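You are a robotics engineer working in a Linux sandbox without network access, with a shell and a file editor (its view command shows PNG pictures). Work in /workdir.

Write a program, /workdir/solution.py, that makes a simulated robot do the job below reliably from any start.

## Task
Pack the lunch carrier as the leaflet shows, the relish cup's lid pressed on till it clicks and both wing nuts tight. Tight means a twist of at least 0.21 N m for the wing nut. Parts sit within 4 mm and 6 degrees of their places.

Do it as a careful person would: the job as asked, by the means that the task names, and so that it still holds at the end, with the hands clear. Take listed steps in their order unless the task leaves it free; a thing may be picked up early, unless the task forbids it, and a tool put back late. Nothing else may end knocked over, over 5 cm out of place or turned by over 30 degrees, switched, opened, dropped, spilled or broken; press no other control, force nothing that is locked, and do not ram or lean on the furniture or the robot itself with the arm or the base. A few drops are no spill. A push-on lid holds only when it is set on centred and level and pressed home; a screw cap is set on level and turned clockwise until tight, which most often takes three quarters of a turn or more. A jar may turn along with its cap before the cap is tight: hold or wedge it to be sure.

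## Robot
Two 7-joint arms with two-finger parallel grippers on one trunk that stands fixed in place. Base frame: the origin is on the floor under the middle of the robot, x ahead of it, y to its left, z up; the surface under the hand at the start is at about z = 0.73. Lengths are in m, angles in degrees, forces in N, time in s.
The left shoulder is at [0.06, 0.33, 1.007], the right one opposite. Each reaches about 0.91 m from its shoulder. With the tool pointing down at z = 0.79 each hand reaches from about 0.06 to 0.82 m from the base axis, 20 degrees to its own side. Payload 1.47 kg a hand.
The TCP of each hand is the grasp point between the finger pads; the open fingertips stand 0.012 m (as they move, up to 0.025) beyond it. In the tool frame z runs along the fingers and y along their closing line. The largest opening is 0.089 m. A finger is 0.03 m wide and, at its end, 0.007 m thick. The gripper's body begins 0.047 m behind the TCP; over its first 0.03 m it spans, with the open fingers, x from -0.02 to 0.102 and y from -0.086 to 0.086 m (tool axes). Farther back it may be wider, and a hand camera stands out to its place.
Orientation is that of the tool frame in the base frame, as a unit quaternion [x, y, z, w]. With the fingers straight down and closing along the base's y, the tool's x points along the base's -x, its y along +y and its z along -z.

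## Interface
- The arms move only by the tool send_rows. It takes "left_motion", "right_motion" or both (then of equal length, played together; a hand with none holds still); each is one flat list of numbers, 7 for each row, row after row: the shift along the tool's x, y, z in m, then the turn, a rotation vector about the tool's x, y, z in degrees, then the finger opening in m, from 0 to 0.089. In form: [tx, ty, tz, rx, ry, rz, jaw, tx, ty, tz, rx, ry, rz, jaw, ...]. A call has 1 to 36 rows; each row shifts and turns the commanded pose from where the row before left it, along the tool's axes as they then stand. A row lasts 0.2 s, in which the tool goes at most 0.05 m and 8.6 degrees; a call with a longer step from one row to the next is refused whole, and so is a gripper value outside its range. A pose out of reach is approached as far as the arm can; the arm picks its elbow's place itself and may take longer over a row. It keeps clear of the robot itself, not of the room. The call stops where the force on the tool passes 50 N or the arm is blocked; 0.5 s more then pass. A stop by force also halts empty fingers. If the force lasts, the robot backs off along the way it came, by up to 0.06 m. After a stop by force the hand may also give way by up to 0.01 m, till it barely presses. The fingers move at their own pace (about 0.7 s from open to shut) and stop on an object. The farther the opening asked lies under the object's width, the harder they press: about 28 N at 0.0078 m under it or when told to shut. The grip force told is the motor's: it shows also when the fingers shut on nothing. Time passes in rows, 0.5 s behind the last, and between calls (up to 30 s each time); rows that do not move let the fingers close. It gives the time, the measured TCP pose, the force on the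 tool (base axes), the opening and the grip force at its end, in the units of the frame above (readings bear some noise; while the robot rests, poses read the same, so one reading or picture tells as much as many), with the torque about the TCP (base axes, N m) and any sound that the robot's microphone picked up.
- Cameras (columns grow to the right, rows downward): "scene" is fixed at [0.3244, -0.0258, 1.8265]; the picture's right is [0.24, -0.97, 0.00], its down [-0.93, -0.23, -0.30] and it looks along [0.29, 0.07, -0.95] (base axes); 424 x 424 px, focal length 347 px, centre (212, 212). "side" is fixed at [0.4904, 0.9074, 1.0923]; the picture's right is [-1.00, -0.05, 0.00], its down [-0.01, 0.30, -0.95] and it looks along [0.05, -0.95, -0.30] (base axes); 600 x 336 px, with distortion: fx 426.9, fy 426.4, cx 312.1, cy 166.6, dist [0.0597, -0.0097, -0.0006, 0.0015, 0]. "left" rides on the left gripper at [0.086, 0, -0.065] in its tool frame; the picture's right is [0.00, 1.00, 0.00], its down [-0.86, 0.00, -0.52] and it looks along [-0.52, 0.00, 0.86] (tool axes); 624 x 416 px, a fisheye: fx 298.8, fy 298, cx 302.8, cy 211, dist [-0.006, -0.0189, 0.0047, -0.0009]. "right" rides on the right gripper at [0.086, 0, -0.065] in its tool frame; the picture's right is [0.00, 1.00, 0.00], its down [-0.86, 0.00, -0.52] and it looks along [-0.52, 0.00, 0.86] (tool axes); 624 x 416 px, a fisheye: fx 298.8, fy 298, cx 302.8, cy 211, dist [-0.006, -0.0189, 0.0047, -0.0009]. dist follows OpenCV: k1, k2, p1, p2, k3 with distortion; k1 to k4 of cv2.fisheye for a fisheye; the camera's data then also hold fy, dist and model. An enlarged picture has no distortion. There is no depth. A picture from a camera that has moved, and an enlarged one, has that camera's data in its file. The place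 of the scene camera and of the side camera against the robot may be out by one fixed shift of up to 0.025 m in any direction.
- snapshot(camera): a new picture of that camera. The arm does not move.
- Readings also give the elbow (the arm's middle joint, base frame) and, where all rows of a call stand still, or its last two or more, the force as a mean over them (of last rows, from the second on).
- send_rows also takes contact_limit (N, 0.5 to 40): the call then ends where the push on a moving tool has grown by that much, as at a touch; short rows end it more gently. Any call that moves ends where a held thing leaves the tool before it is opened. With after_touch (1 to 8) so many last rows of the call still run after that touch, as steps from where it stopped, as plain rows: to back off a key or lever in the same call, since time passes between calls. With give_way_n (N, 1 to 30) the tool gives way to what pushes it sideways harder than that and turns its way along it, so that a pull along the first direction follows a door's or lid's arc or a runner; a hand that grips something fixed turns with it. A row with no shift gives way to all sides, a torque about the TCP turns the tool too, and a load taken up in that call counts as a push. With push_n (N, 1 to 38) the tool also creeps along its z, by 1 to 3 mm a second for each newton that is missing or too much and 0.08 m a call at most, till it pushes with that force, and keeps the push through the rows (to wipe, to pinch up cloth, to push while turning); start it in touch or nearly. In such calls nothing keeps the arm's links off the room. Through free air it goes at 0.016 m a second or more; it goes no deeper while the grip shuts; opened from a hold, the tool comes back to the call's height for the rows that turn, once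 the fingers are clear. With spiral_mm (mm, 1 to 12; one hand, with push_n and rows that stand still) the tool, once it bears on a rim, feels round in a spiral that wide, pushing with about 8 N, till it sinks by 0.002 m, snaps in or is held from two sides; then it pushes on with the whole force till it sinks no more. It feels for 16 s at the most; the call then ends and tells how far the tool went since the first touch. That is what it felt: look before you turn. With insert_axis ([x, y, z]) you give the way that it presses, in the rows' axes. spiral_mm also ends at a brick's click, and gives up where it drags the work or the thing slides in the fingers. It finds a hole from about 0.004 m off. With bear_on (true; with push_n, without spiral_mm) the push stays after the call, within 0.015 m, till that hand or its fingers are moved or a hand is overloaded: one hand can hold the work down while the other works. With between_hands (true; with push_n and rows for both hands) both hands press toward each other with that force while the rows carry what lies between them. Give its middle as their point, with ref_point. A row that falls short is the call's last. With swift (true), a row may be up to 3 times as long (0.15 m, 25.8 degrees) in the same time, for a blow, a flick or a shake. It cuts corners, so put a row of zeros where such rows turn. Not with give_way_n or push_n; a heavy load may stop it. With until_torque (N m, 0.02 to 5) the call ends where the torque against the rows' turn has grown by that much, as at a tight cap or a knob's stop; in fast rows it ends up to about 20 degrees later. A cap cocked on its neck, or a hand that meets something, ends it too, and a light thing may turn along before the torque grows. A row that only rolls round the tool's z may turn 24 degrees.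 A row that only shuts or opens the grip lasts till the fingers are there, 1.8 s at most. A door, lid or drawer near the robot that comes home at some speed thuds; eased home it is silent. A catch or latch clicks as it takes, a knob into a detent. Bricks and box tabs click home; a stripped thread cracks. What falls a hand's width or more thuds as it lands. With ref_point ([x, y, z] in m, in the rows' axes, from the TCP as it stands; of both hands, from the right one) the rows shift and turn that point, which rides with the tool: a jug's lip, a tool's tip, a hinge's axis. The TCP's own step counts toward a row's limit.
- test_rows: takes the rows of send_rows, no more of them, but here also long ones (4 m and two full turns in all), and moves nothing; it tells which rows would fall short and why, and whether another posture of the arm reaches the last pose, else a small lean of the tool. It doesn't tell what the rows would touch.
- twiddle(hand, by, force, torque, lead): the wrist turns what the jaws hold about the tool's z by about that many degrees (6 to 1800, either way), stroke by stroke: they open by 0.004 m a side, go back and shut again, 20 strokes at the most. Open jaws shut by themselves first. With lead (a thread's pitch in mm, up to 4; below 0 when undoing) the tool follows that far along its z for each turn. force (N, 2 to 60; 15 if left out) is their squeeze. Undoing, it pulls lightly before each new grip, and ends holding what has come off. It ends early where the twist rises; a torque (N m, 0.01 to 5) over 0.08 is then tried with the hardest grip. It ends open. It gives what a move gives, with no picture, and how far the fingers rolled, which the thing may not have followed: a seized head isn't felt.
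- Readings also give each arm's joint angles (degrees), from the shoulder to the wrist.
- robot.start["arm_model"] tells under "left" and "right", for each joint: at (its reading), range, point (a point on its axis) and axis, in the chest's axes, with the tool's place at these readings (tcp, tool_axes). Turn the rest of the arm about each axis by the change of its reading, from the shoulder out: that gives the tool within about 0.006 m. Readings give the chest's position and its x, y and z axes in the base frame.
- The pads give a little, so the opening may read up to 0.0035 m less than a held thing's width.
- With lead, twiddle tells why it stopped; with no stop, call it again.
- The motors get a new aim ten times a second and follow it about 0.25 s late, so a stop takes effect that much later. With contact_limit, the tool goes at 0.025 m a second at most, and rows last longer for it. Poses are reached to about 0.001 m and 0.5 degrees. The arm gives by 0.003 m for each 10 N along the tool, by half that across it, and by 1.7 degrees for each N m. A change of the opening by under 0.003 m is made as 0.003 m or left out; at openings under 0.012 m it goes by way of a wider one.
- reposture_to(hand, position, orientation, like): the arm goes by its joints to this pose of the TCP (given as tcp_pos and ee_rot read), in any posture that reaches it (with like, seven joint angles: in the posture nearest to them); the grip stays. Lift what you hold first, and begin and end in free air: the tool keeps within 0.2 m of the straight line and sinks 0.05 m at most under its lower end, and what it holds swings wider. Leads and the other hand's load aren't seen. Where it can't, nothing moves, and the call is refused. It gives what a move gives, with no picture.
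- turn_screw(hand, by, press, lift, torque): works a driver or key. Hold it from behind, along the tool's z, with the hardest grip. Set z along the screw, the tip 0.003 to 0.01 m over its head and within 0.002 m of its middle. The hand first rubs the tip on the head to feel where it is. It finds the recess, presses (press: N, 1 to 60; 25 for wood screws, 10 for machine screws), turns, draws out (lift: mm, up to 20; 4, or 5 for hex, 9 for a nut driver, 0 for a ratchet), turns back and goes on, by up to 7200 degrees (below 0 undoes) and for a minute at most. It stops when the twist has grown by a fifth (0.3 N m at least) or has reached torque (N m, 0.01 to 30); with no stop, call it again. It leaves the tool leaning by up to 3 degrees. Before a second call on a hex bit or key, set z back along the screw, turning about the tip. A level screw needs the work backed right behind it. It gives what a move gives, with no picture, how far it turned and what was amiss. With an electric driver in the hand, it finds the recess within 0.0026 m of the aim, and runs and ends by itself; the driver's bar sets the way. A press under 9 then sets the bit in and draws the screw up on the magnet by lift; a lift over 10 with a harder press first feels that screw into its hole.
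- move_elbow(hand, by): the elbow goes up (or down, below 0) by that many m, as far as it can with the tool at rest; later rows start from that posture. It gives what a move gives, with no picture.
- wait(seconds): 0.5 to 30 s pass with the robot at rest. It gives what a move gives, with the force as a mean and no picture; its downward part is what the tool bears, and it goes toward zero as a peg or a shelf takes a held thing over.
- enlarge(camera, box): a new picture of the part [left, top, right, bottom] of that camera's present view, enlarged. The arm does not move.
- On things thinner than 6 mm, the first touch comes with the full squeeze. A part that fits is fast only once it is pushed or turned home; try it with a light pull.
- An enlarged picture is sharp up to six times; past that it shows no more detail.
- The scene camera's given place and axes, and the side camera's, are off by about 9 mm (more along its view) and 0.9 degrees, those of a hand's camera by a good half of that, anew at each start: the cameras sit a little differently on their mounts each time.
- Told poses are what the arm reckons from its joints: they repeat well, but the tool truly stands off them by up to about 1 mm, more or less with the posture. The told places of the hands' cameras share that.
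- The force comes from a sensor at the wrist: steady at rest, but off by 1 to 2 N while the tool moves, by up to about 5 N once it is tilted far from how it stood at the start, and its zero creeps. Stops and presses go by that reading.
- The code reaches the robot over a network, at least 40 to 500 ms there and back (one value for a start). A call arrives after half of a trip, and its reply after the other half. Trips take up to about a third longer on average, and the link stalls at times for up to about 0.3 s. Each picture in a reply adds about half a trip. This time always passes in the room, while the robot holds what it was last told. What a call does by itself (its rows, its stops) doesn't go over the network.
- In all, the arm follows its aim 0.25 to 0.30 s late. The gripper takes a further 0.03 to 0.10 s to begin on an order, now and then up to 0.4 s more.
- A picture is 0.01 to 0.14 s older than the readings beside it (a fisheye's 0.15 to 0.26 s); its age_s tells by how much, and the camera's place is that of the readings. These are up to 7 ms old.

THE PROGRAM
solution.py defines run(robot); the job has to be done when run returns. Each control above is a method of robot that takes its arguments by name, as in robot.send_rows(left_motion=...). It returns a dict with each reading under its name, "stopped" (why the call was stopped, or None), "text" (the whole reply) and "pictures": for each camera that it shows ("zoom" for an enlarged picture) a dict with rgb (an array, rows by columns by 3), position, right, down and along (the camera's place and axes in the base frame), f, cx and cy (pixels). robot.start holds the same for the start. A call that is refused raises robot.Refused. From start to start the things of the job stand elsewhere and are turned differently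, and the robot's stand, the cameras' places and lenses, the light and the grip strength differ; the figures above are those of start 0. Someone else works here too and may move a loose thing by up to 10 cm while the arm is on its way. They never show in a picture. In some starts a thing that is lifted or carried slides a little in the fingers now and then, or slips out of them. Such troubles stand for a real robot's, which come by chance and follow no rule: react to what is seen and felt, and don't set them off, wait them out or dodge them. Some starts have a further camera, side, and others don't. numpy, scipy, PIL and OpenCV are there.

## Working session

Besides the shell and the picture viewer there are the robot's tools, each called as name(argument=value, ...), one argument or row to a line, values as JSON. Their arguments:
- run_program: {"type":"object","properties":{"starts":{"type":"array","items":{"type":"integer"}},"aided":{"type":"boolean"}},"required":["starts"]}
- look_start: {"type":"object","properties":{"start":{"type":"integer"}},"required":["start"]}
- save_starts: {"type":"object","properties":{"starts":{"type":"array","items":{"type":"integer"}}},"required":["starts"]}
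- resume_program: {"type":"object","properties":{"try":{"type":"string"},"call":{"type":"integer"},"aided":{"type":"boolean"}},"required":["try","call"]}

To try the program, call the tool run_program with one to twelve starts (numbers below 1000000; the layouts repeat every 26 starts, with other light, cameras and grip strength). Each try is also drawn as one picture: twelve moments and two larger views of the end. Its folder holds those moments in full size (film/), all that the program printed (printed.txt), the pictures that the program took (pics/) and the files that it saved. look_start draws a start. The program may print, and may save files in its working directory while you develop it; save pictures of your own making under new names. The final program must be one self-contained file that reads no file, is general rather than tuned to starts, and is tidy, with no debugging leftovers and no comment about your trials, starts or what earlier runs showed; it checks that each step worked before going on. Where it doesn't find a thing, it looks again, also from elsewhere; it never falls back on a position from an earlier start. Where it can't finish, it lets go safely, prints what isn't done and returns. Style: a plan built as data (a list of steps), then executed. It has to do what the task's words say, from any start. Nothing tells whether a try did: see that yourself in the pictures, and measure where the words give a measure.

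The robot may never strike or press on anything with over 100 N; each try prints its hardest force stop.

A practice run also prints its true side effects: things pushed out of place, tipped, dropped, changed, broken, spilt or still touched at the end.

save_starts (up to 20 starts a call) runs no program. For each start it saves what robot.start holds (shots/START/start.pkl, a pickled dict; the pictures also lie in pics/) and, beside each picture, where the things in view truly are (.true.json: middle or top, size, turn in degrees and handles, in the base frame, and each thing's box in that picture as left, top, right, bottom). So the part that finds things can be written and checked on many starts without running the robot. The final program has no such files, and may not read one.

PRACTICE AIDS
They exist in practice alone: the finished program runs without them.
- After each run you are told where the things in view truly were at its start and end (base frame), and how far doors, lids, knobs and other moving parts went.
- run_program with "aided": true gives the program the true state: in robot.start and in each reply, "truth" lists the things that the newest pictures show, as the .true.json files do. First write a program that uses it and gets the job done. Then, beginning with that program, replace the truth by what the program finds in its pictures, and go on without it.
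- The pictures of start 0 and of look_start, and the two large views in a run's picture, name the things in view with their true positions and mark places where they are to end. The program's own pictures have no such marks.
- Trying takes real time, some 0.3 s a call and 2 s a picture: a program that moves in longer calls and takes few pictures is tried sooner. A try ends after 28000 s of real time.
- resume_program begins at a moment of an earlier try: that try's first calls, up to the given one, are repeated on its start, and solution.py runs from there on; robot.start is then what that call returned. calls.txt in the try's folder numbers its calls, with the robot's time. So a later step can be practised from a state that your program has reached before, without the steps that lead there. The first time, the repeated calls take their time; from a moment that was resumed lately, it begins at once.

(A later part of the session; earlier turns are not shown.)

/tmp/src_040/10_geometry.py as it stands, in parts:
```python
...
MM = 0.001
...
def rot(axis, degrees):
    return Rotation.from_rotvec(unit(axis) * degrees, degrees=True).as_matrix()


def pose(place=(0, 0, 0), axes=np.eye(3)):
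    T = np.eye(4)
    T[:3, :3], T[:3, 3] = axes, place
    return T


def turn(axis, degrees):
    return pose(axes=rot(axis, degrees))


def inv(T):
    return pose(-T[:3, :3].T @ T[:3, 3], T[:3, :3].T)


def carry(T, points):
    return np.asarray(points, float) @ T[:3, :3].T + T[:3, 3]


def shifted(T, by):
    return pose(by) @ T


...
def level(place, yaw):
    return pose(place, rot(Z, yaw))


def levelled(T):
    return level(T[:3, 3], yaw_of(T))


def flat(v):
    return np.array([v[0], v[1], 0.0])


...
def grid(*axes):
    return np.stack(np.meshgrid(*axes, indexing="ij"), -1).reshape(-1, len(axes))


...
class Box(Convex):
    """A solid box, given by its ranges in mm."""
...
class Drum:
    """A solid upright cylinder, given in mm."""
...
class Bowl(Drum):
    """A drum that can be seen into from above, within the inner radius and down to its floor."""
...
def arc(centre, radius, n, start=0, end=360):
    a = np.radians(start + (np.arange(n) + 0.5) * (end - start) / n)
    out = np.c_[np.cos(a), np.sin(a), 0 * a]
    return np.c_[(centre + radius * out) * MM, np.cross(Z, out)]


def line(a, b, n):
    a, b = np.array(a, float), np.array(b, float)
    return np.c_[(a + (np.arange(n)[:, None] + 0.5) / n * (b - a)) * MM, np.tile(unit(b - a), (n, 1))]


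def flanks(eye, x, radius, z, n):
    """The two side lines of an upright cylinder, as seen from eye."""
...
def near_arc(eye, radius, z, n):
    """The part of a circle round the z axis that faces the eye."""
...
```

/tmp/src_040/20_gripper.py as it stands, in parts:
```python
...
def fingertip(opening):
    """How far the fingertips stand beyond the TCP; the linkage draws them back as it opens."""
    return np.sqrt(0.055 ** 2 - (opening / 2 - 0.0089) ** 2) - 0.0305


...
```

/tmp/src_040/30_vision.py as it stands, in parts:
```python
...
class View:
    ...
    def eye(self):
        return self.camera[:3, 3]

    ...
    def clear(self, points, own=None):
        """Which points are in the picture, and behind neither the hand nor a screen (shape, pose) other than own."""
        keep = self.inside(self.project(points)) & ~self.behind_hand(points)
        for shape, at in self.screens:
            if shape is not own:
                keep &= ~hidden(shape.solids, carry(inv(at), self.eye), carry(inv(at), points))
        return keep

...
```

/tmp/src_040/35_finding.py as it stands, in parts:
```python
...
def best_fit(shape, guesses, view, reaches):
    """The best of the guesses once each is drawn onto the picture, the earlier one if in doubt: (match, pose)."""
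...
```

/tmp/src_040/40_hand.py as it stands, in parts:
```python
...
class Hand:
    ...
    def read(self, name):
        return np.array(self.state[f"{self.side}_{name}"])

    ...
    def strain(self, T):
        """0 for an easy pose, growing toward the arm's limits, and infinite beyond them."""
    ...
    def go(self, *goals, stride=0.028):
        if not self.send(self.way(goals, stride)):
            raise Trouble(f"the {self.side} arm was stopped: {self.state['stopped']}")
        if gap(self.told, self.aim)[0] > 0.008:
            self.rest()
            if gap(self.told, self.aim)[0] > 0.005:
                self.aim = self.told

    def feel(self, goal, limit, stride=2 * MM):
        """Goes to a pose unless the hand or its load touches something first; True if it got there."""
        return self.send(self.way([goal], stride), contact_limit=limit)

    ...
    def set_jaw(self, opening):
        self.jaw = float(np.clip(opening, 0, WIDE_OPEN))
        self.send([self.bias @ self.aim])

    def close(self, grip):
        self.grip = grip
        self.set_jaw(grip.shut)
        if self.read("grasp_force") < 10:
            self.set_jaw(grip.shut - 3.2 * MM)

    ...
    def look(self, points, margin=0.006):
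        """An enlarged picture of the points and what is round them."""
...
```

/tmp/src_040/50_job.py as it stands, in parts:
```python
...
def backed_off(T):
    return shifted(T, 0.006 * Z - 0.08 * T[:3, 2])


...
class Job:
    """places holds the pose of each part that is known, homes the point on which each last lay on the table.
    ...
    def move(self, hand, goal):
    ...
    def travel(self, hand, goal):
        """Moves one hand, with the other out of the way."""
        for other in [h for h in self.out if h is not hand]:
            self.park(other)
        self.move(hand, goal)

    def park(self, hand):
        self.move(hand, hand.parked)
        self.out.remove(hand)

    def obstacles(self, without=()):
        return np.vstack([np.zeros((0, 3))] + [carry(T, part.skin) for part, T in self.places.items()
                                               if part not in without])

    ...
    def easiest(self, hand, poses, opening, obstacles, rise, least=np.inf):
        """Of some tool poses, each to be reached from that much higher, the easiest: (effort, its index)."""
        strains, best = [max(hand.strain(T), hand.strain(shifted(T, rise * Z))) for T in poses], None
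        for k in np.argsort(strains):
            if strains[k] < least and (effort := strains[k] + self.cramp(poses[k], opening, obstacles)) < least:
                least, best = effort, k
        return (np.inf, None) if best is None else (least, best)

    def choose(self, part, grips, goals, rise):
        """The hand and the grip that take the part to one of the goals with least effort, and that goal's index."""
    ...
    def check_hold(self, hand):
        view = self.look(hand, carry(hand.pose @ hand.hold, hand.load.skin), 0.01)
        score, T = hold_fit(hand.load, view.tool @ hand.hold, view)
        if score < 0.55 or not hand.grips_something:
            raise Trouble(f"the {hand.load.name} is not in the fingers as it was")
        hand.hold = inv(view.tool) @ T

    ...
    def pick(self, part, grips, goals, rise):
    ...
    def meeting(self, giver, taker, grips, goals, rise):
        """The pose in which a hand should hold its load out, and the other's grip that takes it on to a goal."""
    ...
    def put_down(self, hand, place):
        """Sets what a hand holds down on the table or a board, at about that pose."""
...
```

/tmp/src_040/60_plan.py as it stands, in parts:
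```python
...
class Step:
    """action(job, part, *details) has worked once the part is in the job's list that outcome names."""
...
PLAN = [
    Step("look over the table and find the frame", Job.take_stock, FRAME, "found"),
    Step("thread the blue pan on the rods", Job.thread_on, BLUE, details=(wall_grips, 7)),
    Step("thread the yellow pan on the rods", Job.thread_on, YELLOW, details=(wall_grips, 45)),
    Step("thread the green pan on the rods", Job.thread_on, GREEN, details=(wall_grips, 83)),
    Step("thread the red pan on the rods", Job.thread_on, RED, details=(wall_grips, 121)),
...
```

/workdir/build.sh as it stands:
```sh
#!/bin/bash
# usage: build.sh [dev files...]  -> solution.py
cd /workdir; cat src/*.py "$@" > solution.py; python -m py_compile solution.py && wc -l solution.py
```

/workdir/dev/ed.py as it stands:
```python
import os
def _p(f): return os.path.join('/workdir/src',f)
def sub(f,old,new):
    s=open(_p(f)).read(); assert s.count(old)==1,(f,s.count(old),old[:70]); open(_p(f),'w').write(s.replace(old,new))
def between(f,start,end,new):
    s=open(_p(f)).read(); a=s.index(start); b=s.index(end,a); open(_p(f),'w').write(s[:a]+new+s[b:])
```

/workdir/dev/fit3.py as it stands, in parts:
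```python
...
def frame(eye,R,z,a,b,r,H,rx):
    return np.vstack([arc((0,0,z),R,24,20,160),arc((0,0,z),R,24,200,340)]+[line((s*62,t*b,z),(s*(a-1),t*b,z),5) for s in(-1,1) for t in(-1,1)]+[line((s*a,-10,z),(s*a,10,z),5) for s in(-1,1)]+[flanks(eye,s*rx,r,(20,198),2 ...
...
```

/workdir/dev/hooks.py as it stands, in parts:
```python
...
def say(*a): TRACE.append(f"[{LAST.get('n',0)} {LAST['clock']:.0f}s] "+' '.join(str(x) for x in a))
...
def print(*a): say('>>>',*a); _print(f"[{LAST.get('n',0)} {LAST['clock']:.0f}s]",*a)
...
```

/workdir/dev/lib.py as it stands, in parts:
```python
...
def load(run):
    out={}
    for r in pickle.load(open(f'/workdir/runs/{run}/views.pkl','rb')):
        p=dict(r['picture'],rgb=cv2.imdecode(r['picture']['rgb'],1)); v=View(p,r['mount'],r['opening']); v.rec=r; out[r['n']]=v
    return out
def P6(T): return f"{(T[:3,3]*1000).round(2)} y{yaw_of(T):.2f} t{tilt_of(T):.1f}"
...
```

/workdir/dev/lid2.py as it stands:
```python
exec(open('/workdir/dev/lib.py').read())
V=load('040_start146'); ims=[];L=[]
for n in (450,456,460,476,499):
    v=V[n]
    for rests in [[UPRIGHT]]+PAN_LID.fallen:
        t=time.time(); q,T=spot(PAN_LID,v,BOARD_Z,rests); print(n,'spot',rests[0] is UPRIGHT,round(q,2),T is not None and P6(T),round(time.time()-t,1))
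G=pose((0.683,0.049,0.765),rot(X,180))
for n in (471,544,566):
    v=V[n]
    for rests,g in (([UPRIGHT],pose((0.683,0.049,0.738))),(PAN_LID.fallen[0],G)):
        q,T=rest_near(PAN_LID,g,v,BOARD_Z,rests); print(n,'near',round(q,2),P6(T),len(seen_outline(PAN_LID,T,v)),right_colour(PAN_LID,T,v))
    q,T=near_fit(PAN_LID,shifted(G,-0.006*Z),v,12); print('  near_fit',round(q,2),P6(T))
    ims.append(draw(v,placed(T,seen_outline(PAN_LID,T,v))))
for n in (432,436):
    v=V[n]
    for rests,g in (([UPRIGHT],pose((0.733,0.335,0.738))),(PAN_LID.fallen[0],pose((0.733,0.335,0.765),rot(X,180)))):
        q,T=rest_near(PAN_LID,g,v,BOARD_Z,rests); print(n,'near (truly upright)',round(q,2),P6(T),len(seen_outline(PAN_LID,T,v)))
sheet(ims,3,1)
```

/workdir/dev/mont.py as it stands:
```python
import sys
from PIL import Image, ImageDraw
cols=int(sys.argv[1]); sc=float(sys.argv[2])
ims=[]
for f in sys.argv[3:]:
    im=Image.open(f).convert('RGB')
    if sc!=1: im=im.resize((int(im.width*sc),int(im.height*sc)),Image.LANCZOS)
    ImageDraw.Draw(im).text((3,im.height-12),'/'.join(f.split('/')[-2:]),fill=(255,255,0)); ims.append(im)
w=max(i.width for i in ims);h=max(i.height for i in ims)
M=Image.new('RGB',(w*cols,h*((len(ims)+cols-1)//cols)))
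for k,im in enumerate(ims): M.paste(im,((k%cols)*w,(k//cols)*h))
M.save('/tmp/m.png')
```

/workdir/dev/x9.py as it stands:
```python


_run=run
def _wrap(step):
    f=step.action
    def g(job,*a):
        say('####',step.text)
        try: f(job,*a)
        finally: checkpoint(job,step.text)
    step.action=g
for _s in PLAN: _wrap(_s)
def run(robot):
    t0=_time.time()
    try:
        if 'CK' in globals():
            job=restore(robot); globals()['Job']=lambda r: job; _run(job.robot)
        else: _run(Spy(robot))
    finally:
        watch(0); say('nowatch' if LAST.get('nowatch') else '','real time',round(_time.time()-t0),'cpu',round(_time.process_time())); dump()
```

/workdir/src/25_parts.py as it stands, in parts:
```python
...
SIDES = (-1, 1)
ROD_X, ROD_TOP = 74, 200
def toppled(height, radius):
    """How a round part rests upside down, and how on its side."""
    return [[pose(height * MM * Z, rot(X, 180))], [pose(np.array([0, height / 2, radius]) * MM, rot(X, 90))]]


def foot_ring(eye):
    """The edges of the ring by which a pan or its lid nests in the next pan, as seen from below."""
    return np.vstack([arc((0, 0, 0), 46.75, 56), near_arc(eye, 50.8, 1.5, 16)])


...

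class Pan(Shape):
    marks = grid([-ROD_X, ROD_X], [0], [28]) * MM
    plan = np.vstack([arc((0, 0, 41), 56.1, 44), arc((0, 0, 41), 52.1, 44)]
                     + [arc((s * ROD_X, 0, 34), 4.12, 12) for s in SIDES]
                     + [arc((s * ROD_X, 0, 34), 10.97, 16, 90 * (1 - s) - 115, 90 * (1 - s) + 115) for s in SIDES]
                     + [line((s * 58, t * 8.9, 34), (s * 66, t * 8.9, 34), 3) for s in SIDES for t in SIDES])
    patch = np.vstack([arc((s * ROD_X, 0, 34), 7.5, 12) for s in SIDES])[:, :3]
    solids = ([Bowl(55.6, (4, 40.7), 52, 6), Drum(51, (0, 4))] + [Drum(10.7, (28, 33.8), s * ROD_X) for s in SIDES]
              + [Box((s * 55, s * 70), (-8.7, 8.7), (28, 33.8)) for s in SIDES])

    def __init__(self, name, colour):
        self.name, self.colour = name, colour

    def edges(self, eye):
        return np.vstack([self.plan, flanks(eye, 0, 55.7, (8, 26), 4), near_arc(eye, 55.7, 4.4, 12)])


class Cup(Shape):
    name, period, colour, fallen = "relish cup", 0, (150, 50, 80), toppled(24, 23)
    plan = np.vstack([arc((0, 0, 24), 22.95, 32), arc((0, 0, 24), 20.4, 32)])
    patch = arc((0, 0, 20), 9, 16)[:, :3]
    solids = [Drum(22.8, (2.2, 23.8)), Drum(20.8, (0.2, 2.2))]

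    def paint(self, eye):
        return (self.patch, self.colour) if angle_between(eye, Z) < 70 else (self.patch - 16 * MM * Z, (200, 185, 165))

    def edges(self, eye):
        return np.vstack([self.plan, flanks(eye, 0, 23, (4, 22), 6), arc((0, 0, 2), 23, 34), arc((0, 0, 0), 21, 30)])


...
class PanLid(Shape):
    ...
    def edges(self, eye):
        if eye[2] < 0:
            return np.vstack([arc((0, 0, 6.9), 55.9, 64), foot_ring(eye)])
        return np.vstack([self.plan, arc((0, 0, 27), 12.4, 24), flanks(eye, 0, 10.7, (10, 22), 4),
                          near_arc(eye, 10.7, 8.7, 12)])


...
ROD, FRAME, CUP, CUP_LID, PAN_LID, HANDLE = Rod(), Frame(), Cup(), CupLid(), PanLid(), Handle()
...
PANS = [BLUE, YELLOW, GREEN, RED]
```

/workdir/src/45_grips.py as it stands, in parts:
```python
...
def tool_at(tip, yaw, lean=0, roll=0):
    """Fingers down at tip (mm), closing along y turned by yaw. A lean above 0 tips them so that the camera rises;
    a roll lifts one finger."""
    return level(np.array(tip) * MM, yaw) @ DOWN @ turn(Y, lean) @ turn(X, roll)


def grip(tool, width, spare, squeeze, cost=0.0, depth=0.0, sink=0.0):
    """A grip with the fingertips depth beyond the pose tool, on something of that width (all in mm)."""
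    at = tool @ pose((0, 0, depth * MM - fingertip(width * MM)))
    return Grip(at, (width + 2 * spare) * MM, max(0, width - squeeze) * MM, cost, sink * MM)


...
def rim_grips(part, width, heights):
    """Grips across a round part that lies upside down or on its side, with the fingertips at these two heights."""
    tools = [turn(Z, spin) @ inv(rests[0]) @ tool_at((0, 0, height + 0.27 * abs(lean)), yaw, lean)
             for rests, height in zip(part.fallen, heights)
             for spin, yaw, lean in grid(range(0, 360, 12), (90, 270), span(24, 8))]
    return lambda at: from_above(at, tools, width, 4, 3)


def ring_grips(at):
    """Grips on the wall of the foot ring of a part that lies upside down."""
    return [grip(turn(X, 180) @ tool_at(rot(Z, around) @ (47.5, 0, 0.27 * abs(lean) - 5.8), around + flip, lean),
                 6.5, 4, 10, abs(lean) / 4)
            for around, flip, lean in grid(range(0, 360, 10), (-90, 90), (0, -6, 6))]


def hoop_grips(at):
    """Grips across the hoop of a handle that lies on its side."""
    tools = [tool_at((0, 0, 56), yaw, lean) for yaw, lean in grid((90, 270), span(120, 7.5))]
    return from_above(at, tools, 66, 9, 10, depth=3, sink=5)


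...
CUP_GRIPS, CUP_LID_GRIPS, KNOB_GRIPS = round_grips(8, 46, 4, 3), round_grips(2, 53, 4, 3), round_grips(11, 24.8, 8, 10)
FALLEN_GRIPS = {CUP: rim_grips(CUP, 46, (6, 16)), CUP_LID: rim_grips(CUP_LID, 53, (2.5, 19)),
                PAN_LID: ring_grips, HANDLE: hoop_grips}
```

```bash
cd /workdir; python - <<'E'
exec(open('/workdir/dev/ed.py').read())
sub('25_parts.py','np.vstack([arc((0, 0, 6.9), 55.9, 64), foot_ring(eye)])','np.vstack([arc((0, 0, 6), 55.9, 48), near_arc(eye, 55.9, 7.9, 20), foot_ring(eye)])')
E
python dev/lid2.py
cat > dev/lid3.py <<'E'
exec(open('/workdir/dev/lib.py').read())
class R: pass
r=R(); r.start=pickle.load(open('/workdir/shots/7/start.pkl','rb'))
for xy in [(0.6815,0.0513),(0.72,-0.03),(0.5,0.2),(0.76,0.3),(0.45,-0.25),(0.78,-0.4),(0.47,-0.03),(0.594,-0.028,0.886)]:
    job=Job(r); frame=level((0.5933,-0.027,0.73),89.3); job.places={FRAME:frame}
    for p,h in zip(PANS+[CUP,CUP_LID],(7,45,83,121,129,145)): job.places[p]=frame@pose(h*MM*Z); job.packed.append(p)
    at=pose((*xy[:2],(xy[2] if len(xy)>2 else 0.73)+0.027),rot(X,180)); job.places[PAN_LID]=at
    goals=[level(frame[:3,3]+0.1575*Z,y) for y in range(0,360,20)]
    t=time.time()
    try:
        h,g,k=job.choose(PAN_LID,ring_grips,[at],0.04)
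        T=at@g.at; tip=carry(T,fingertip(0.0065)*Z)
        print(xy,h.side,P6(T),'tip',tip*1000,'open',g.opening,g.shut,round(time.time()-t,1))
        job.places.pop(PAN_LID); h.load,h.hold,h.grip,h.jaw=PAN_LID,inv(g.at),g,g.shut
        o=[x for x in job.hands if x is not h][0]
        P,g2=job.meeting(h,o,KNOB_GRIPS,goals,0.04)
        Tt=P@h.hold@g2.at
        print('   giver',P[:3,3],'along',P[:3,2],'y',P[:3,1],'strain',h.strain(P),'taker',Tt[:3,3],Tt[:3,2],o.strain(Tt),round(time.time()-t,1))
    except Trouble as e: print(xy,e)
E
python dev/lid3.py
```

```text
450 spot True 0.55 [681.37  49.97 738.63] y0.02 t2.5 0.3
450 spot False 0.82 [679.64  60.07 765.29] y-0.00 t176.1 0.2
456 spot True 0.44 [684.29  54.94 736.38] y-0.00 t1.5 0.2
456 spot False 0.75 [689.53  42.78 765.44] y0.00 t178.6 0.1
460 spot True 0.46 [682.96  51.67 742.19] y0.00 t1.4 0.1
460 spot False 0.67 [688.7   50.86 762.93] y-0.06 t176.0 0.1
476 spot True 0.56 [681.14  50.95 739.45] y0.02 t2.4 0.2
476 spot False 0.82 [679.61  59.74 764.4 ] y0.01 t176.3 0.2
499 spot True 0.56 [681.12  50.91 739.31] y0.02 t2.5 0.2
499 spot False 0.83 [679.52  60.29 764.94] y-0.01 t176.3 0.2
471 near 0.57 [681.59  51.39 742.26] y-0.00 t0.2 104 True
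471 near 0.85 [681.57  51.11 756.37] y-3.00 t179.7 140 True
  near_fit 0.86 [681.56  51.11 756.39] y-0.00 t179.6
544 near 0.52 [681.19  51.36 742.1 ] y-0.00 t0.5 98 True
544 near 0.79 [681.18  51.01 756.25] y-6.00 t179.7 119 True
  near_fit 0.79 [681.18  50.99 756.24] y0.00 t179.7
566 near 0.57 [681.31  51.49 742.13] y-0.00 t0.3 104 True
566 near 0.86 [681.28  51.2  756.25] y-3.00 t179.7 140 True
  near_fit 0.87 [681.29  51.21 756.27] y0.00 t179.6
432 near (truly upright) 0.97 [732.71 335.74 737.22] y0.00 t0.3 100
432 near (truly upright) 0.38 [732.57 336.27 755.54] y0.08 t175.6 140
436 near (truly upright) 0.96 [732.7  335.36 737.38] y0.00 t0.3 95
436 near (truly upright) 0.48 [732.74 335.22 751.29] y-6.00 t179.6 124
(0.6815, 0.0513) left [681.5   98.8  775.41] y-0.00 t180.0 tip [681.5  98.8 751.2] open 0.0145 0.0 0.3
   giver [0.55 0.1  1.08] along [ 0. -1.  0.] y [0.29 0.   0.96] strain 0.00025312499999807417 taker [0.56 0.04 1.13] [-0.02  0.99 -0.14] 0.02651093435826641 2.2
(0.72, -0.03) right [720.   -77.5  775.41] y-0.00 t180.0 tip [720.  -77.5 751.2] open 0.0145 0.0 2.2
   giver [ 0.55 -0.1   1.08] along [0. 1. 0.] y [-0.29  0.   -0.96] strain 0.00025312499999807417 taker [ 0.56 -0.04  1.13] [-0.02 -0.99 -0.14] 0.026510934345003047 3.9
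(0.5, 0.2) right [453.22 208.25 775.41] y80.00 t180.0 tip [453.22 208.25 751.2 ] open 0.0145 0.0 0.2
   giver [ 0.55 -0.1   1.08] along [0. 1. 0.] y [ 0.47  0.   -0.88] strain 0.02050312499989324 taker [ 0.57 -0.05  1.04] [-0. -1. -0.] 0.35475549250677835 2.0
(0.76, 0.3) left [718.86 276.25 775.41] y-60.00 t180.0 tip [718.86 276.25 751.2 ] open 0.0145 0.0 0.2
   giver [0.55 0.1  1.08] along [ 0. -1.  0.] y [-0.47  0.    0.88] strain 0.02050312499989324 taker [0.57 0.05 1.04] [-0.  1.  0.] 0.35475549252106253 2.4
(0.45, -0.25) left [ 466.25 -205.36  775.41] y-20.00 t180.0 tip [ 466.25 -205.36  751.2 ] open 0.0145 0.0 0.2
   giver [0.55 0.1  1.08] along [ 0. -1.  0.] y [0.29 0.   0.96] strain 0.00025312499999807417 taker [0.56 0.04 1.13] [-0.02  0.99 -0.14] 0.026510934358549787 2.3
(0.78, -0.4) right [ 732.5  -400.    775.41] y-90.00 t180.0 tip [ 732.5 -400.   751.2] open 0.0145 0.0 0.2
   giver [ 0.55 -0.1   1.08] along [0. 1. 0.] y [-0.88  0.   -0.47] strain 0.000253124999998074 taker [ 0.59 -0.05  1.1 ] [-0. -1. -0.] 0.2977393189138508 1.0
(0.47, -0.03) left [446.25 -71.14 775.41] y-30.00 t180.0 tip [446.25 -71.14 751.2 ] open 0.0145 0.0 1.7
   giver [0.55 0.1  1.08] along [ 0. -1.  0.] y [-0.47  0.    0.88] strain 0.02050312499989324 taker [0.57 0.05 1.04] [-0.  1.  0.] 0.35488245477871244 3.4
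(0.594, -0.028, 0.886) right [617.75 -69.14 931.41] y30.00 t180.0 tip [617.75 -69.14 907.2 ] open 0.0145 0.0 0.5
   giver [ 0.55 -0.1   1.08] along [0. 1. 0.] y [-0.88  0.   -0.47] strain 0.000253124999998074 taker [ 0.59 -0.05  1.1 ] [-0. -1.  0.] 0.29773931891190186 1.7
```

```bash
cd /workdir; cp -r src /tmp/src_041; echo "
PLAN[:]=PLAN[:10]" > dev/cut.py; ./build.sh dev/hooks.py runs/040_start146/ck_444.txt dev/cut.py dev/x9.py; sed -n 440,447p runs/040_start146/calls.txt | cut -c1-200
```

```text
2186 solution.py
440 773.4 s send_rows
441 774.6 s wait
442 775.8 s wait
443 776.0 s enlarge
444 780.6 s send_rows
445 781.8 s wait
446 783.0 s wait
447 787.2 s send_rows
```

resume_program(
  try="040_start146",
  call=444,
)

```text
start 146: the program ran to its end; ended at 894 s after 66 calls; force stops 0; side effects: none; picture: runs/041_start146/film.png
truly, at the start (base frame, m): carrier frame middle [0.593, -0.028, 0.83], turned 90.0 degrees; blue lunch pan middle [0.56, -0.39, 0.759], turned 0.0 degrees; yellow lunch pan middle [0.52, 0.363, 0.759], turned -148.0 degrees; green lunch pan middle [0.56, -0.24, 0.759], turned 0.0 degrees; red lunch pan middle [0.56, 0.18, 0.759], turned 0.0 degrees; relish cup middle [0.735, 0.22, 0.75], turned -90.0 degrees; lunch pan lid middle [0.733, 0.335, 0.751], turned -90.0 degrees; carrier handle middle [0.735, -0.26, 0.778], turned -90.0 degrees; relish cup lid middle [0.735, 0.138, 0.744], turned -90.0 degrees; wing nut middle [0.682, -0.347, 0.745], turned 59.0 degrees; wing nut middle [0.791, -0.393, 0.745], turned 61.0 degrees; parts board middle [0.63, 0.255, 0.734], turned -90.0 degrees; parts board middle [0.63, -0.315, 0.734], turned -90.0 degrees
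truly, at the end (base frame, m): carrier frame middle [0.593, -0.028, 0.83], turned 89.0 degrees; blue lunch pan middle [0.594, -0.03, 0.757], turned 89.0 degrees; yellow lunch pan middle [0.594, -0.03, 0.795], turned 89.0 degrees; green lunch pan middle [0.594, -0.029, 0.833], turned 89.0 degrees; red lunch pan middle [0.594, -0.028, 0.871], turned -91.0 degrees; relish cup middle [0.593, -0.029, 0.871], turned 108.0 degrees; lunch pan lid middle [0.594, -0.028, 0.9], turned -67.0 degrees; carrier handle middle [0.735, -0.26, 0.778], turned -90.0 degrees; relish cup lid middle [0.593, -0.029, 0.88], turned -91.0 degrees; wing nut middle [0.681, -0.349, 0.745], turned 59.0 degrees; wing nut middle [0.79, -0.395, 0.745], turned 61.0 degrees; parts board middle [0.63, -0.315, 0.734], turned -90.0 degrees; parts board middle [0.63, 0.255, 0.734], turned -90.0 degrees
[510 894s] The carrier is packed and both wing nuts are tight.
```

```bash
cd /workdir; cat runs/041_start146/trace.txt | cut -c1-200; cd runs/041_start146; python /workdir/dev/mont.py 4 0.75 $(ls v*.jpg | tail -12)
```

```text
[444 0s] #### set the pan lid on the red pan
[450 787s] seek pan lid z738 q0.86 [681.9  51.3 756.5] y6.0 t179.7
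[450 787s] survey l (0.62, 0.29) pan lid:0.86 known 9
[450 787s] == pan lid left grip [  8.2 -46.8 -18.4] y10.0 t0.0 at [681.9  51.3 756.5] y6.0 t179.7
[455 796s] sight pan lid [681.8  50.6 756.4] y6.0 t179.8 q0.91
[455 796s] == pan lid left grip [  8.2 -46.8 -18.4] y10.0 t0.0 at [681.8  50.6 756.4] y6.0 t179.8
[459 801s] sight pan lid [681.4  50.4 756.1] y6.0 t179.8 q0.84
[461 805s] feel True load [686.1  97.8 737.7] y-83.7 t0.3 F [-1.7  0.8  0. ]
[462 806s] closed l [684.6  97.8 774.8] y-3.9 t179.8 lag [ 0.  -0.  -0.3] F [-1.5  0.5 -0.2] M [-0.1  -0.24  0.01] jaw 5.6 27.0
[463 808s] feel True load [681.4  50.5 781.2] y6.0 t179.8 F [-1.4  0.8 -1.3]
[466 811s] hold vs plan [ 0.6 -0.1 -0.8 -0.2 -0.9  0.1] q0.79 jaw 5.6 27.0
[466 811s] meeting left [ 550.   100.  1080.    80.4   48.   -48. ] along [ 0. -1.  0.] taker along [-0.1  1.  -0.1]
[471 824s] hold vs plan [ 0.5  0.2  0.3 -0.7  0.1  0.1] q0.77 jaw 5.6 27.3
[479 842s] feel True tool [ 595.8   43.4 1106.1] y9.6 t93.8 F [ 0.9 -0.8  0.1]
[480 843s] closed r [ 597.    42.2 1106. ] y9.6 t93.9 lag [ 1.5 -0.7 -1.7] F [ 1.8 -1.1 -0.2] M [ 0.02 -0.01  0.11] jaw 24.8 23.3
[487 855s] hold vs plan [ 0.6 -2.6 -1.5 -0.7 -0.4 -0.1] q0.83 jaw 24.8 23.4
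[491 865s] sight red pan [593.3 -27.4 851.3] y-90.8 t0.3 q0.85
[494 868s] hold vs plan [ 0.6 -2.2 -1.4 -1.1 -0.4 -0.1] q0.82 jaw 24.8 23.8
[495 868s] sight red pan [593.3 -27.5 850.8] y-90.9 t0.8 q0.83
[501 877s] lined [ 0.6 -0.1  0.4] asked [-0.6  0.1 -1. ]
[502 881s] feel False load [593.7 -26.9 887.3] y-20.2 t0.2 F [ 0.4 -0.8  0.5]
[507 886s] sight pan lid [593.  -27.4 887.3] y-20.2 t0.2 q0.91
[507 886s] checkpoint set the pan lid on the red pan 507
[510 894s] >>> The carrier is packed and both wing nuts are tight.
[510 894s]  real time 200 cpu 9
```

View /tmp/m.png

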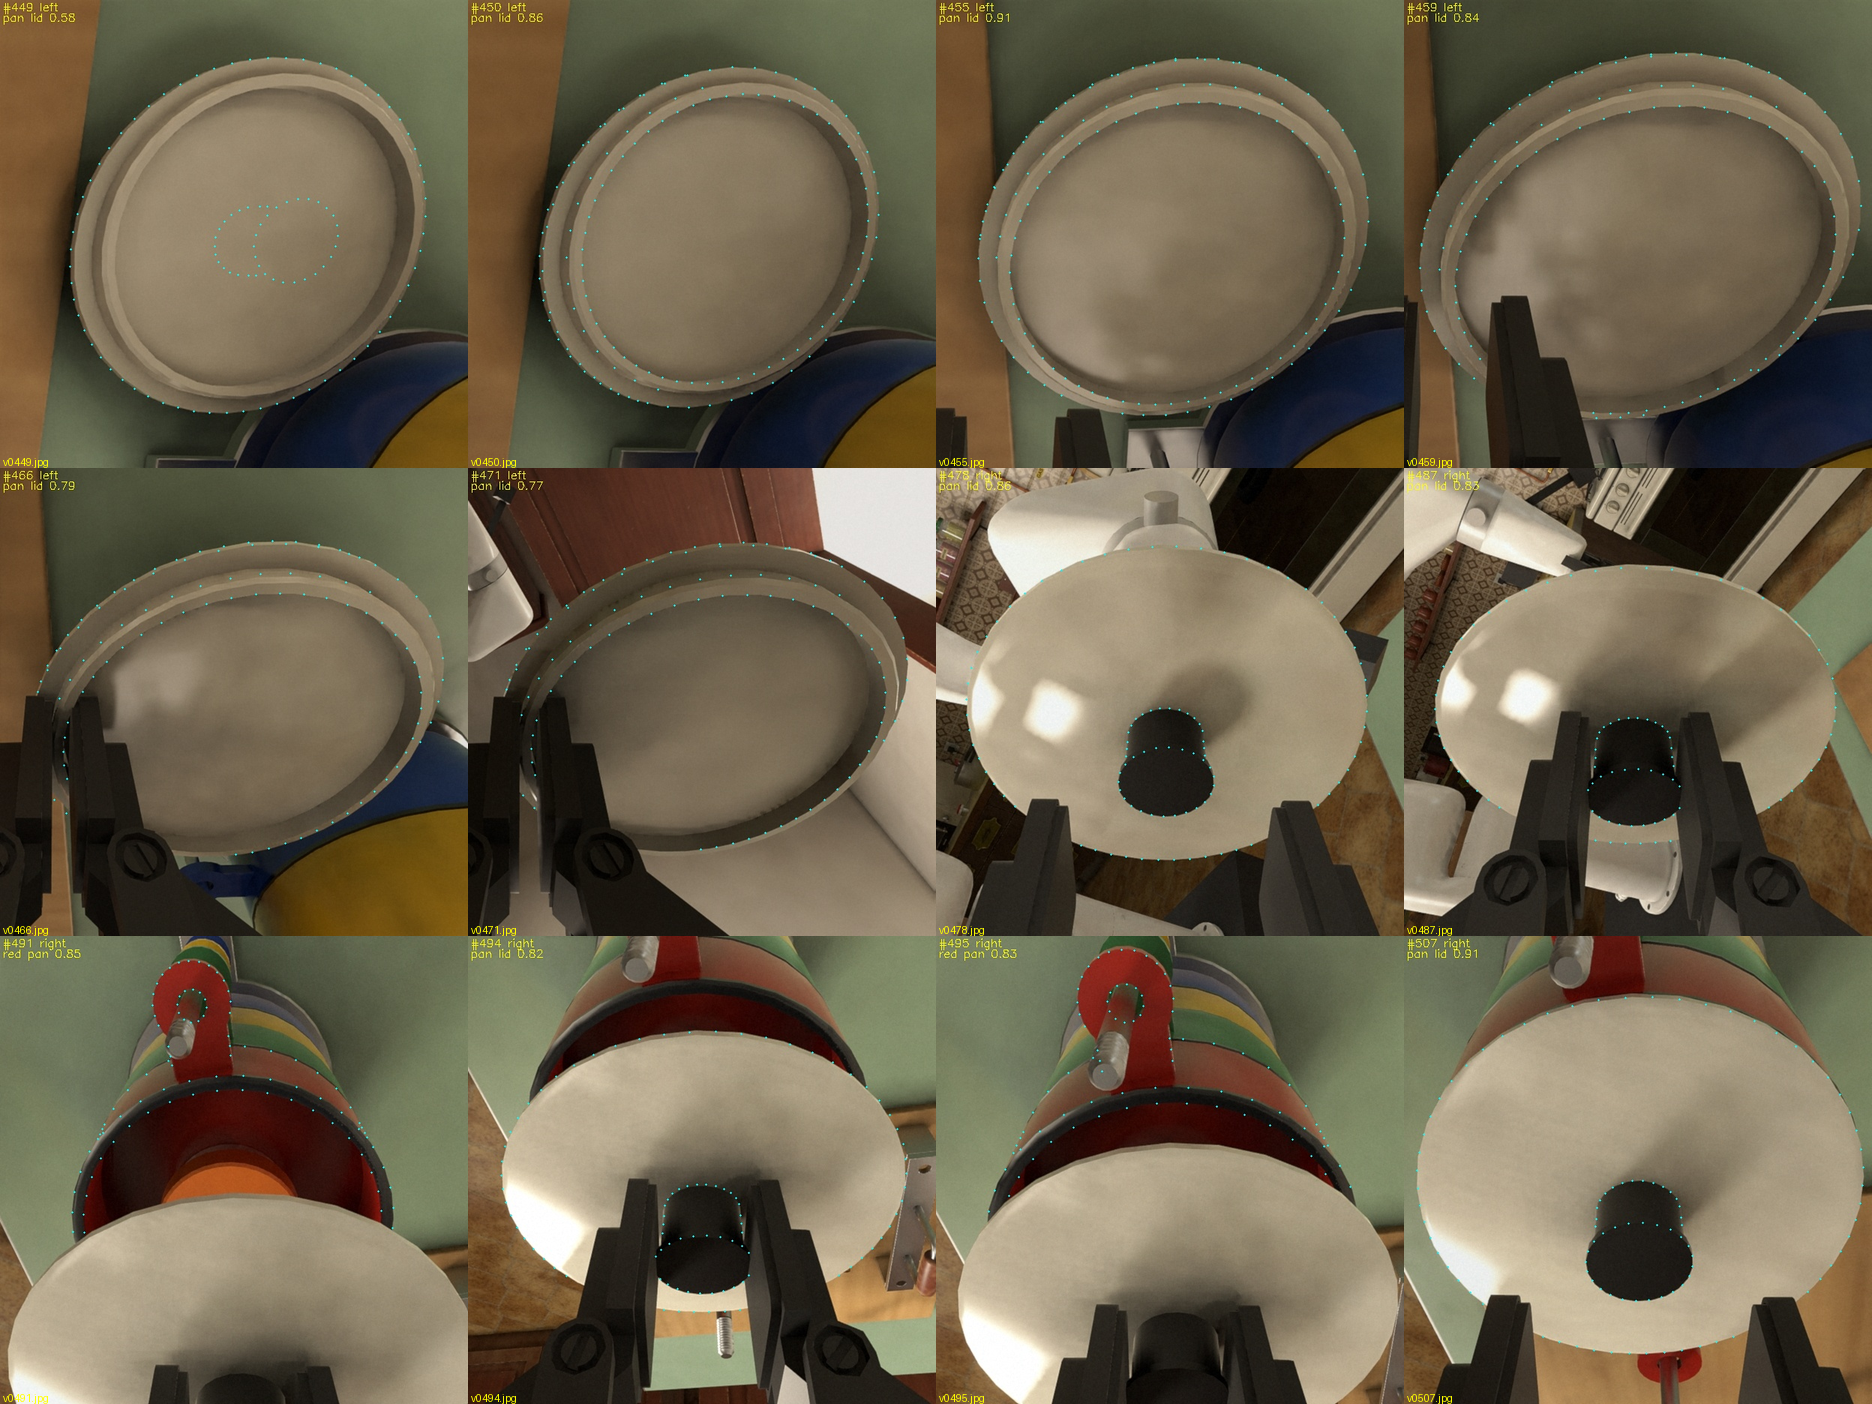

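```bash
cd /workdir; cat > /tmp/e.py <<'E'
exec(open('/workdir/dev/ed.py').read())
between('25_parts.py','class Pan(Shape):','class Cup(Shape):','''def lugs(z):
    """The edges of a pan's two lugs, on their face at the height z."""
    return np.vstack([arc((s * ROD_X, 0, z), 4.12, 12) for s in SIDES]
                     + [arc((s * ROD_X, 0, z), 10.97, 16, 90 * (1 - s) - 115, 90 * (1 - s) + 115) for s in SIDES]
                     + [line((s * 58, t * 8.9, z), (s * 66, t * 8.9, z), 3) for s in SIDES for t in SIDES])


class Pan(Shape):
    fallen = toppled(43, 56)[:1]
    marks = grid([-ROD_X, ROD_X], [0], [28]) * MM
    plan = np.vstack([arc((0, 0, 41), 56.1, 44), arc((0, 0, 41), 52.1, 44), lugs(34)])
    patch = np.vstack([arc((s * ROD_X, 0, 34), 7.5, 12) for s in SIDES])[:, :3]
    solids = ([Bowl(55.6, (4, 40.7), 52, 6), Drum(51, (0, 4))] + [Drum(10.7, (28, 33.8), s * ROD_X) for s in SIDES]
              + [Box((s * 55, s * 70), (-8.7, 8.7), (28, 33.8)) for s in SIDES])

    def __init__(self, name, colour):
        self.name, self.colour = name, colour

    def edges(self, eye):
        if eye[2] < 0:
            return np.vstack([arc((0, 0, 4), 55.9, 44), near_arc(eye, 56.1, 41, 12), lugs(28), foot_ring(eye)])
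        return np.vstack([self.plan, flanks(eye, 0, 55.7, (8, 26), 4), near_arc(eye, 55.7, 4.4, 12)])


''')
sub('45_grips.py','''FALLEN_GRIPS = {CUP: rim_grips(CUP, 46, (6, 16)), CUP_LID: rim_grips(CUP_LID, 53, (2.5, 19)),
                PAN_LID: ring_grips, HANDLE: hoop_grips}''',
'''FALLEN_GRIPS = {CUP: rim_grips(CUP, 46, (6, 16)), CUP_LID: rim_grips(CUP_LID, 53, (2.5, 19)), HANDLE: hoop_grips,
                PAN_LID: ring_grips(5.8), **dict.fromkeys(PANS, ring_grips(4.3))}''')
between('45_grips.py','def ring_grips(at):','def hoop_grips(at):','''def ring_grips(depth):
    """Grips that deep on the wall of the foot ring of a part that lies upside down."""
    tools = [(tool_at(rot(Z, around) @ (47.5, 0, 0.27 * abs(lean) - depth), around + flip, lean), abs(lean) / 4)
             for around, flip, lean in grid(range(0, 360, 10), (-90, 90), (0, -6, 6))]
    return lambda at: [grip(turn(X, 180) @ tool, 6.5, 4, 10, cost) for tool, cost in tools]


''')
E
python /tmp/e.py
cat > dev/flip.py <<'E'

def _flip(job, part):
    giver = job.pick(part, wall_grips, [job.places[part]], 0.04)
    home = giver.attitude
    taker = next(hand for hand in job.hands if hand is not giver)
    job.check_hold(giver)
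    base = shifted(levelled(home), flat(np.array([0.56, 0.2 * giver.outward, 0]) - home[:3, 3]) * 0)
    goals = [base @ turn(Z, a) @ part.fallen[0][0] for a in range(0, 360, 30)]
    mid = [pose((0.55, 0, 0.8)) @ turn(Z, a) @ part.fallen[0][0] for a in range(0, 360, 30)]
    held_out, g = job.meeting(giver, taker, FALLEN_GRIPS[part], [shifted(T, 0.2 * Z) for T in mid], 0.04)
    job.travel(giver, held_out)
    job.check_hold(giver)
    at, taker.jaw = giver.pose @ giver.hold, g.opening
    job.move(taker, backed_off(at @ g.at))
    taker.look(carry(at, part.skin), 0.01)
    taker.go(at @ g.at @ pose(-0.04 * Z))
    score, at = best_fit(part, [at], taker.look(carry(at, part.skin), 0.01), (4, 3, 2, 1.2, 0.7, 0.4))
    say('underside', score, P6(at))
    taker.feel(at @ g.at, 5)
    taker.close(g)
    taker.load, taker.hold, taker.attitude, giver.load = part, inv(taker.pose) @ at, part.fallen[0][0], None
    giver.set_jaw(giver.grip.opening)
    giver.go(giver.pose @ pose(-0.08 * Z), stride=0.012)
    job.park(giver)
    job.check_hold(taker)
    effort, k = job.easiest(taker, [T @ inv(taker.hold) for T in goals], g.opening, job.obstacles(), 0.04)
    say('put', effort, k)
    job.put_down(taker, goals[k])
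    job.flipped.append(part); job.found.clear()
Job.flipped = []
def _first(job, part):
    part = min(PANS, key=lambda p: abs(job.places[p][1, 3]))
    if not job.flipped:
        PLAN[2].part = part
        job.flipped.append(FRAME)
        _flip(job, part)
PLAN[:] = [PLAN[0], Step("flip", _first, FRAME, "flipped"), PLAN[1]]
E
./build.sh dev/hooks.py dev/flip.py dev/x9.py
```

```text
2227 solution.py
```

run_program(
  starts=[7,146],
)

```text
start 7: the program ran to its end; ended at 804 s after 360 calls; force stops 0; side effects: none; picture: runs/042_start7/film.png
truly, at the start (base frame, m): carrier frame middle [0.555, -0.083, 0.83], turned 29.0 degrees; blue lunch pan middle [0.56, -0.44, 0.759], turned 0.0 degrees; yellow lunch pan middle [0.53, 0.352, 0.759], turned 13.0 degrees; green lunch pan middle [0.56, -0.29, 0.759], turned 0.0 degrees; red lunch pan middle [0.507, 0.136, 0.759], turned 5.0 degrees; relish cup middle [0.724, 0.154, 0.75], turned -93.0 degrees; lunch pan lid middle [0.728, 0.269, 0.751], turned -93.0 degrees; carrier handle middle [0.735, -0.31, 0.778], turned -90.0 degrees; relish cup lid middle [0.72, 0.072, 0.744], turned -93.0 degrees; wing nut middle [0.791, -0.397, 0.745], turned 76.0 degrees; wing nut middle [0.693, -0.382, 0.745], turned -127.0 degrees; parts board middle [0.621, 0.194, 0.734], turned -93.0 degrees
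truly, at the end (base frame, m): carrier frame middle [0.555, -0.082, 0.83], turned 30.0 degrees; blue lunch pan middle [0.56, -0.44, 0.759], turned 0.0 degrees; yellow lunch pan middle [0.53, 0.352, 0.759], turned 13.0 degrees; green lunch pan middle [0.56, -0.29, 0.759], turned 0.0 degrees; red lunch pan middle [0.849, -0.299, 0.756], turned -172.0 degrees; relish cup middle [0.724, 0.154, 0.75], turned -93.0 degrees; lunch pan lid middle [0.728, 0.269, 0.751], turned -93.0 degrees; carrier handle middle [0.735, -0.31, 0.778], turned -90.0 degrees; relish cup lid middle [0.72, 0.072, 0.744], turned -93.0 degrees; wing nut middle [0.791, -0.395, 0.745], turned 76.0 degrees; wing nut middle [0.694, -0.38, 0.745], turned -127.0 degrees; parts board middle [0.63, -0.365, 0.734], turned -90.0 degrees
[59 121s] Could not flip: the red pan is not in the fingers as it was.
[102 218s] Could not thread the blue pan on the rods: there is no free way to take the red pan.
[121 268s] Could not thread the blue pan on the rods: there is no free way to take the red pan.
[140 315s] Could not thread the blue pan on the rods: there is no free way to take the red pan.
[159 360s] Could not thread the blue pan on the rods: there is no free way to take the red pan.
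[184 413s] Could not thread the blue pan on the rods: there is no free way to take the red pan.
[203 463s] Could not thread the blue pan on the rods: there is no free way to take the red pan.
[293 649s] Could not thread the blue pan on the rods: there is no free way to take the red pan.
[339 747s] Could not thread the blue pan on the rods: there is no free way to take the red pan.
[360 804s] Not done: thread the blue pan on the rods.

start 146: the program ran to its end; ended at 203 s after 98 calls; force stops 0; side effects: none; picture: runs/042_start146/film.png
truly, at the start (base frame, m): carrier frame middle [0.593, -0.028, 0.83], turned 90.0 degrees; blue lunch pan middle [0.56, -0.39, 0.759], turned 0.0 degrees; yellow lunch pan middle [0.52, 0.363, 0.759], turned -148.0 degrees; green lunch pan middle [0.56, -0.24, 0.759], turned 0.0 degrees; red lunch pan middle [0.56, 0.18, 0.759], turned 0.0 degrees; relish cup middle [0.735, 0.22, 0.75], turned -90.0 degrees; lunch pan lid middle [0.733, 0.335, 0.751], turned -90.0 degrees; carrier handle middle [0.735, -0.26, 0.778], turned -90.0 degrees; relish cup lid middle [0.735, 0.138, 0.744], turned -90.0 degrees; wing nut middle [0.682, -0.347, 0.745], turned 59.0 degrees; wing nut middle [0.791, -0.393, 0.745], turned 61.0 degrees; parts board middle [0.63, 0.255, 0.734], turned -90.0 degrees; parts board middle [0.63, -0.315, 0.734], turned -90.0 degrees
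truly, at the end (base frame, m): carrier frame middle [0.593, -0.028, 0.83], turned 90.0 degrees; blue lunch pan middle [0.56, -0.39, 0.759], turned 0.0 degrees; yellow lunch pan middle [0.52, 0.363, 0.759], turned -148.0 degrees; green lunch pan middle [0.56, -0.24, 0.759], turned 0.0 degrees; red lunch pan middle [0.594, -0.027, 0.758], turned -90.0 degrees; relish cup middle [0.735, 0.22, 0.75], turned -90.0 degrees; lunch pan lid middle [0.733, 0.335, 0.751], turned -90.0 degrees; carrier handle middle [0.735, -0.26, 0.778], turned -90.0 degrees; relish cup lid middle [0.735, 0.138, 0.744], turned -90.0 degrees; wing nut middle [0.682, -0.347, 0.745], turned 59.0 degrees; wing nut middle [0.791, -0.393, 0.745], turned 61.0 degrees; parts board middle [0.63, -0.315, 0.734], turned -90.0 degrees; parts board middle [0.63, 0.255, 0.734], turned -90.0 degrees
[29 63s] Could not flip: the red pan is no longer where it was.
[98 203s] The carrier is packed and both wing nuts are tight.
```

```bash
cd /workdir; head -40 runs/042_start7/trace.txt | cut -c1-200; cd runs/042_start7; ls v*.jpg | head -30 | tr '\n' ' '; python /workdir/dev/mont.py 4 0.75 $(ls v*.jpg | sed -n 7,22p)
```

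```text
[0 0s] #### look over the table and find the frame
[8 14s] survey l (0.62, 0.29) frame:0.60 blue pan:0.36 yellow pan:0.79 green pan:0.40 red pan:0.82 handle:0.26 pan lid:0.98 relish cup:0.88 relish cup lid:0.84 known 5
[19 43s] survey r (0.62, 0.29) frame:0.63 blue pan:0.87 green pan:0.75 handle:0.61 known 9
[23 54s] follow frame [557.8 -83.  729.1] y28.7 t0.0 q0.68 frame [557.8 -83.  729.9] y28.7 t0.0
[24 54s] follow frame [557.6 -83.1 729.6] y28.8 t0.0 q0.81 frame [557.6 -83.1 729.9] y28.8 t0.0
[24 54s] checkpoint look over the table and find the frame 24
[24 54s] #### flip
[24 54s] == red pan right grip [ -0.  -54.   53.1] y-0.0 t180.0 at [506.3 135.2 736.3] y5.1 t0.4
[29 62s] sight red pan [508.7 135.9 739.2] y4.5 t0.8 q0.87
[29 62s] == red pan right grip [ -0.  -54.   53.1] y-0.0 t180.0 at [508.7 135.9 739.2] y4.5 t0.8
[32 65s] sight red pan [508.2 135.6 739. ] y4.5 t0.6 q0.89
[34 68s] feel True tool [511.3  81.2 792.2] y4.5 t179.6 F [-0.3 -0.1  0.2]
[35 70s] closed r [511.2  81.2 792.3] y4.5 t179.5 lag [-0.7  0.3 -0.3] F [-0.5 -0.4  0.1] M [ 0.04 -0.07  0.01] jaw 5.6 26.8
[36 72s] feel True load [507.8 135.4 764. ] y4.5 t0.4 F [-0.3 -0.4 -0.7]
[38 73s] hold vs plan [ 0.4 -0.7 -0.5  0.1 -0.2 -0.2] q0.86 jaw 5.6 26.7
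[38 73s] meeting right [ 550.  -100.  1080.   -86.2   30.7   30.7] along [0. 1. 0.] taker along [-0. -1.  0.]
[42 91s] hold vs plan [ 0.9 -1.1 -3.7 -0.7  0.3  2.1] q0.89 jaw 5.3 27.3
[50 103s] underside 0.5096037519588184 [ 584.6  -44.3 1118.9] y-0.6 t89.0
[51 108s] feel True tool [ 625.6  -23.  1145.2] y-0.7 t89.1 F [-0.5  1.8  1.9]
[52 109s] closed l [ 624.8  -23.6 1144.1] y-1.2 t89.2 lag [ 0.6  0.2 -0.3] F [-2.2  1.3  0.5] M [0.21 0.02 0.2 ] jaw 0.0 23.1
[54 112s] SOUND ['heard: thud'] []
[59 121s] checkpoint flip 59
[59 121s] >>> Could not flip: the red pan is not in the fingers as it was.
[59 121s] #### look over the table and find the frame
[64 134s] survey l (0.62, 0.29) yellow pan:0.79 green pan:0.38 red pan:0.33 handle:0.22 pan lid:0.98 relish cup:0.88 relish cup lid:0.83 known 5
[72 154s] survey r (0.62, 0.29) red pan:0.55 known 8
[76 168s] follow frame [557.8 -82.1 729.1] y30.2 t0.0 q0.69 frame [557.8 -82.1 729.9] y30.2 t0.0
[77 168s] follow frame [558.1 -82.2 729.5] y30.1 t0.0 q0.80 frame [558.1 -82.2 729.9] y30.1 t0.0
[77 168s] checkpoint look over the table and find the frame 77
[77 168s] #### thread the blue pan on the rods
[83 175s] survey r (0.62, 0.29) red pan:0.55 known 8
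[89 190s] survey l (0.62, 0.29) red pan:0.34 known 8
[95 199s] seek red pan z738 q0.56 [ 849.3 -293.9  778. ] y11.6 t177.8
[95 199s] survey l (0.62, 0.08) red pan:0.56 known 8
[102 218s] seek red pan z738 q0.57 [ 852.7 -301.9  773.6] y8.4 t177.7
[102 218s] survey r (0.62, 0.08) red pan:0.57 known 9
[102 218s] checkpoint thread the blue pan on the rods 102
[102 218s] >>> Could not thread the blue pan on the rods: there is no free way to take the red pan.
[102 218s] #### look over the table and find the frame
[108 233s] survey l (0.62, 0.29) blue pan:0.36 yellow pan:0.79 green pan:0.39 red pan:0.34 handle:0.27 pan lid:0.98 relish cup:0.88 relish cup lid:0.83 known 5
v0004.jpg v0008.jpg v0015.jpg v0019.jpg v0023.jpg v0024.jpg v0029.jpg v0032.jpg v0038.jpg v0042.jpg v0046.jpg v0050.jpg v0059.jpg v0064.jpg v0070.jpg v0071.jpg v0072.jpg v0076.jpg v0077.jpg v0081.jpg v0082.jpg v0083.jpg v0089.jpg v0093.jpg v0094.jpg v0095.jpg v0101.jpg v0102.jpg v0108.jpg v0114.jpg 
```

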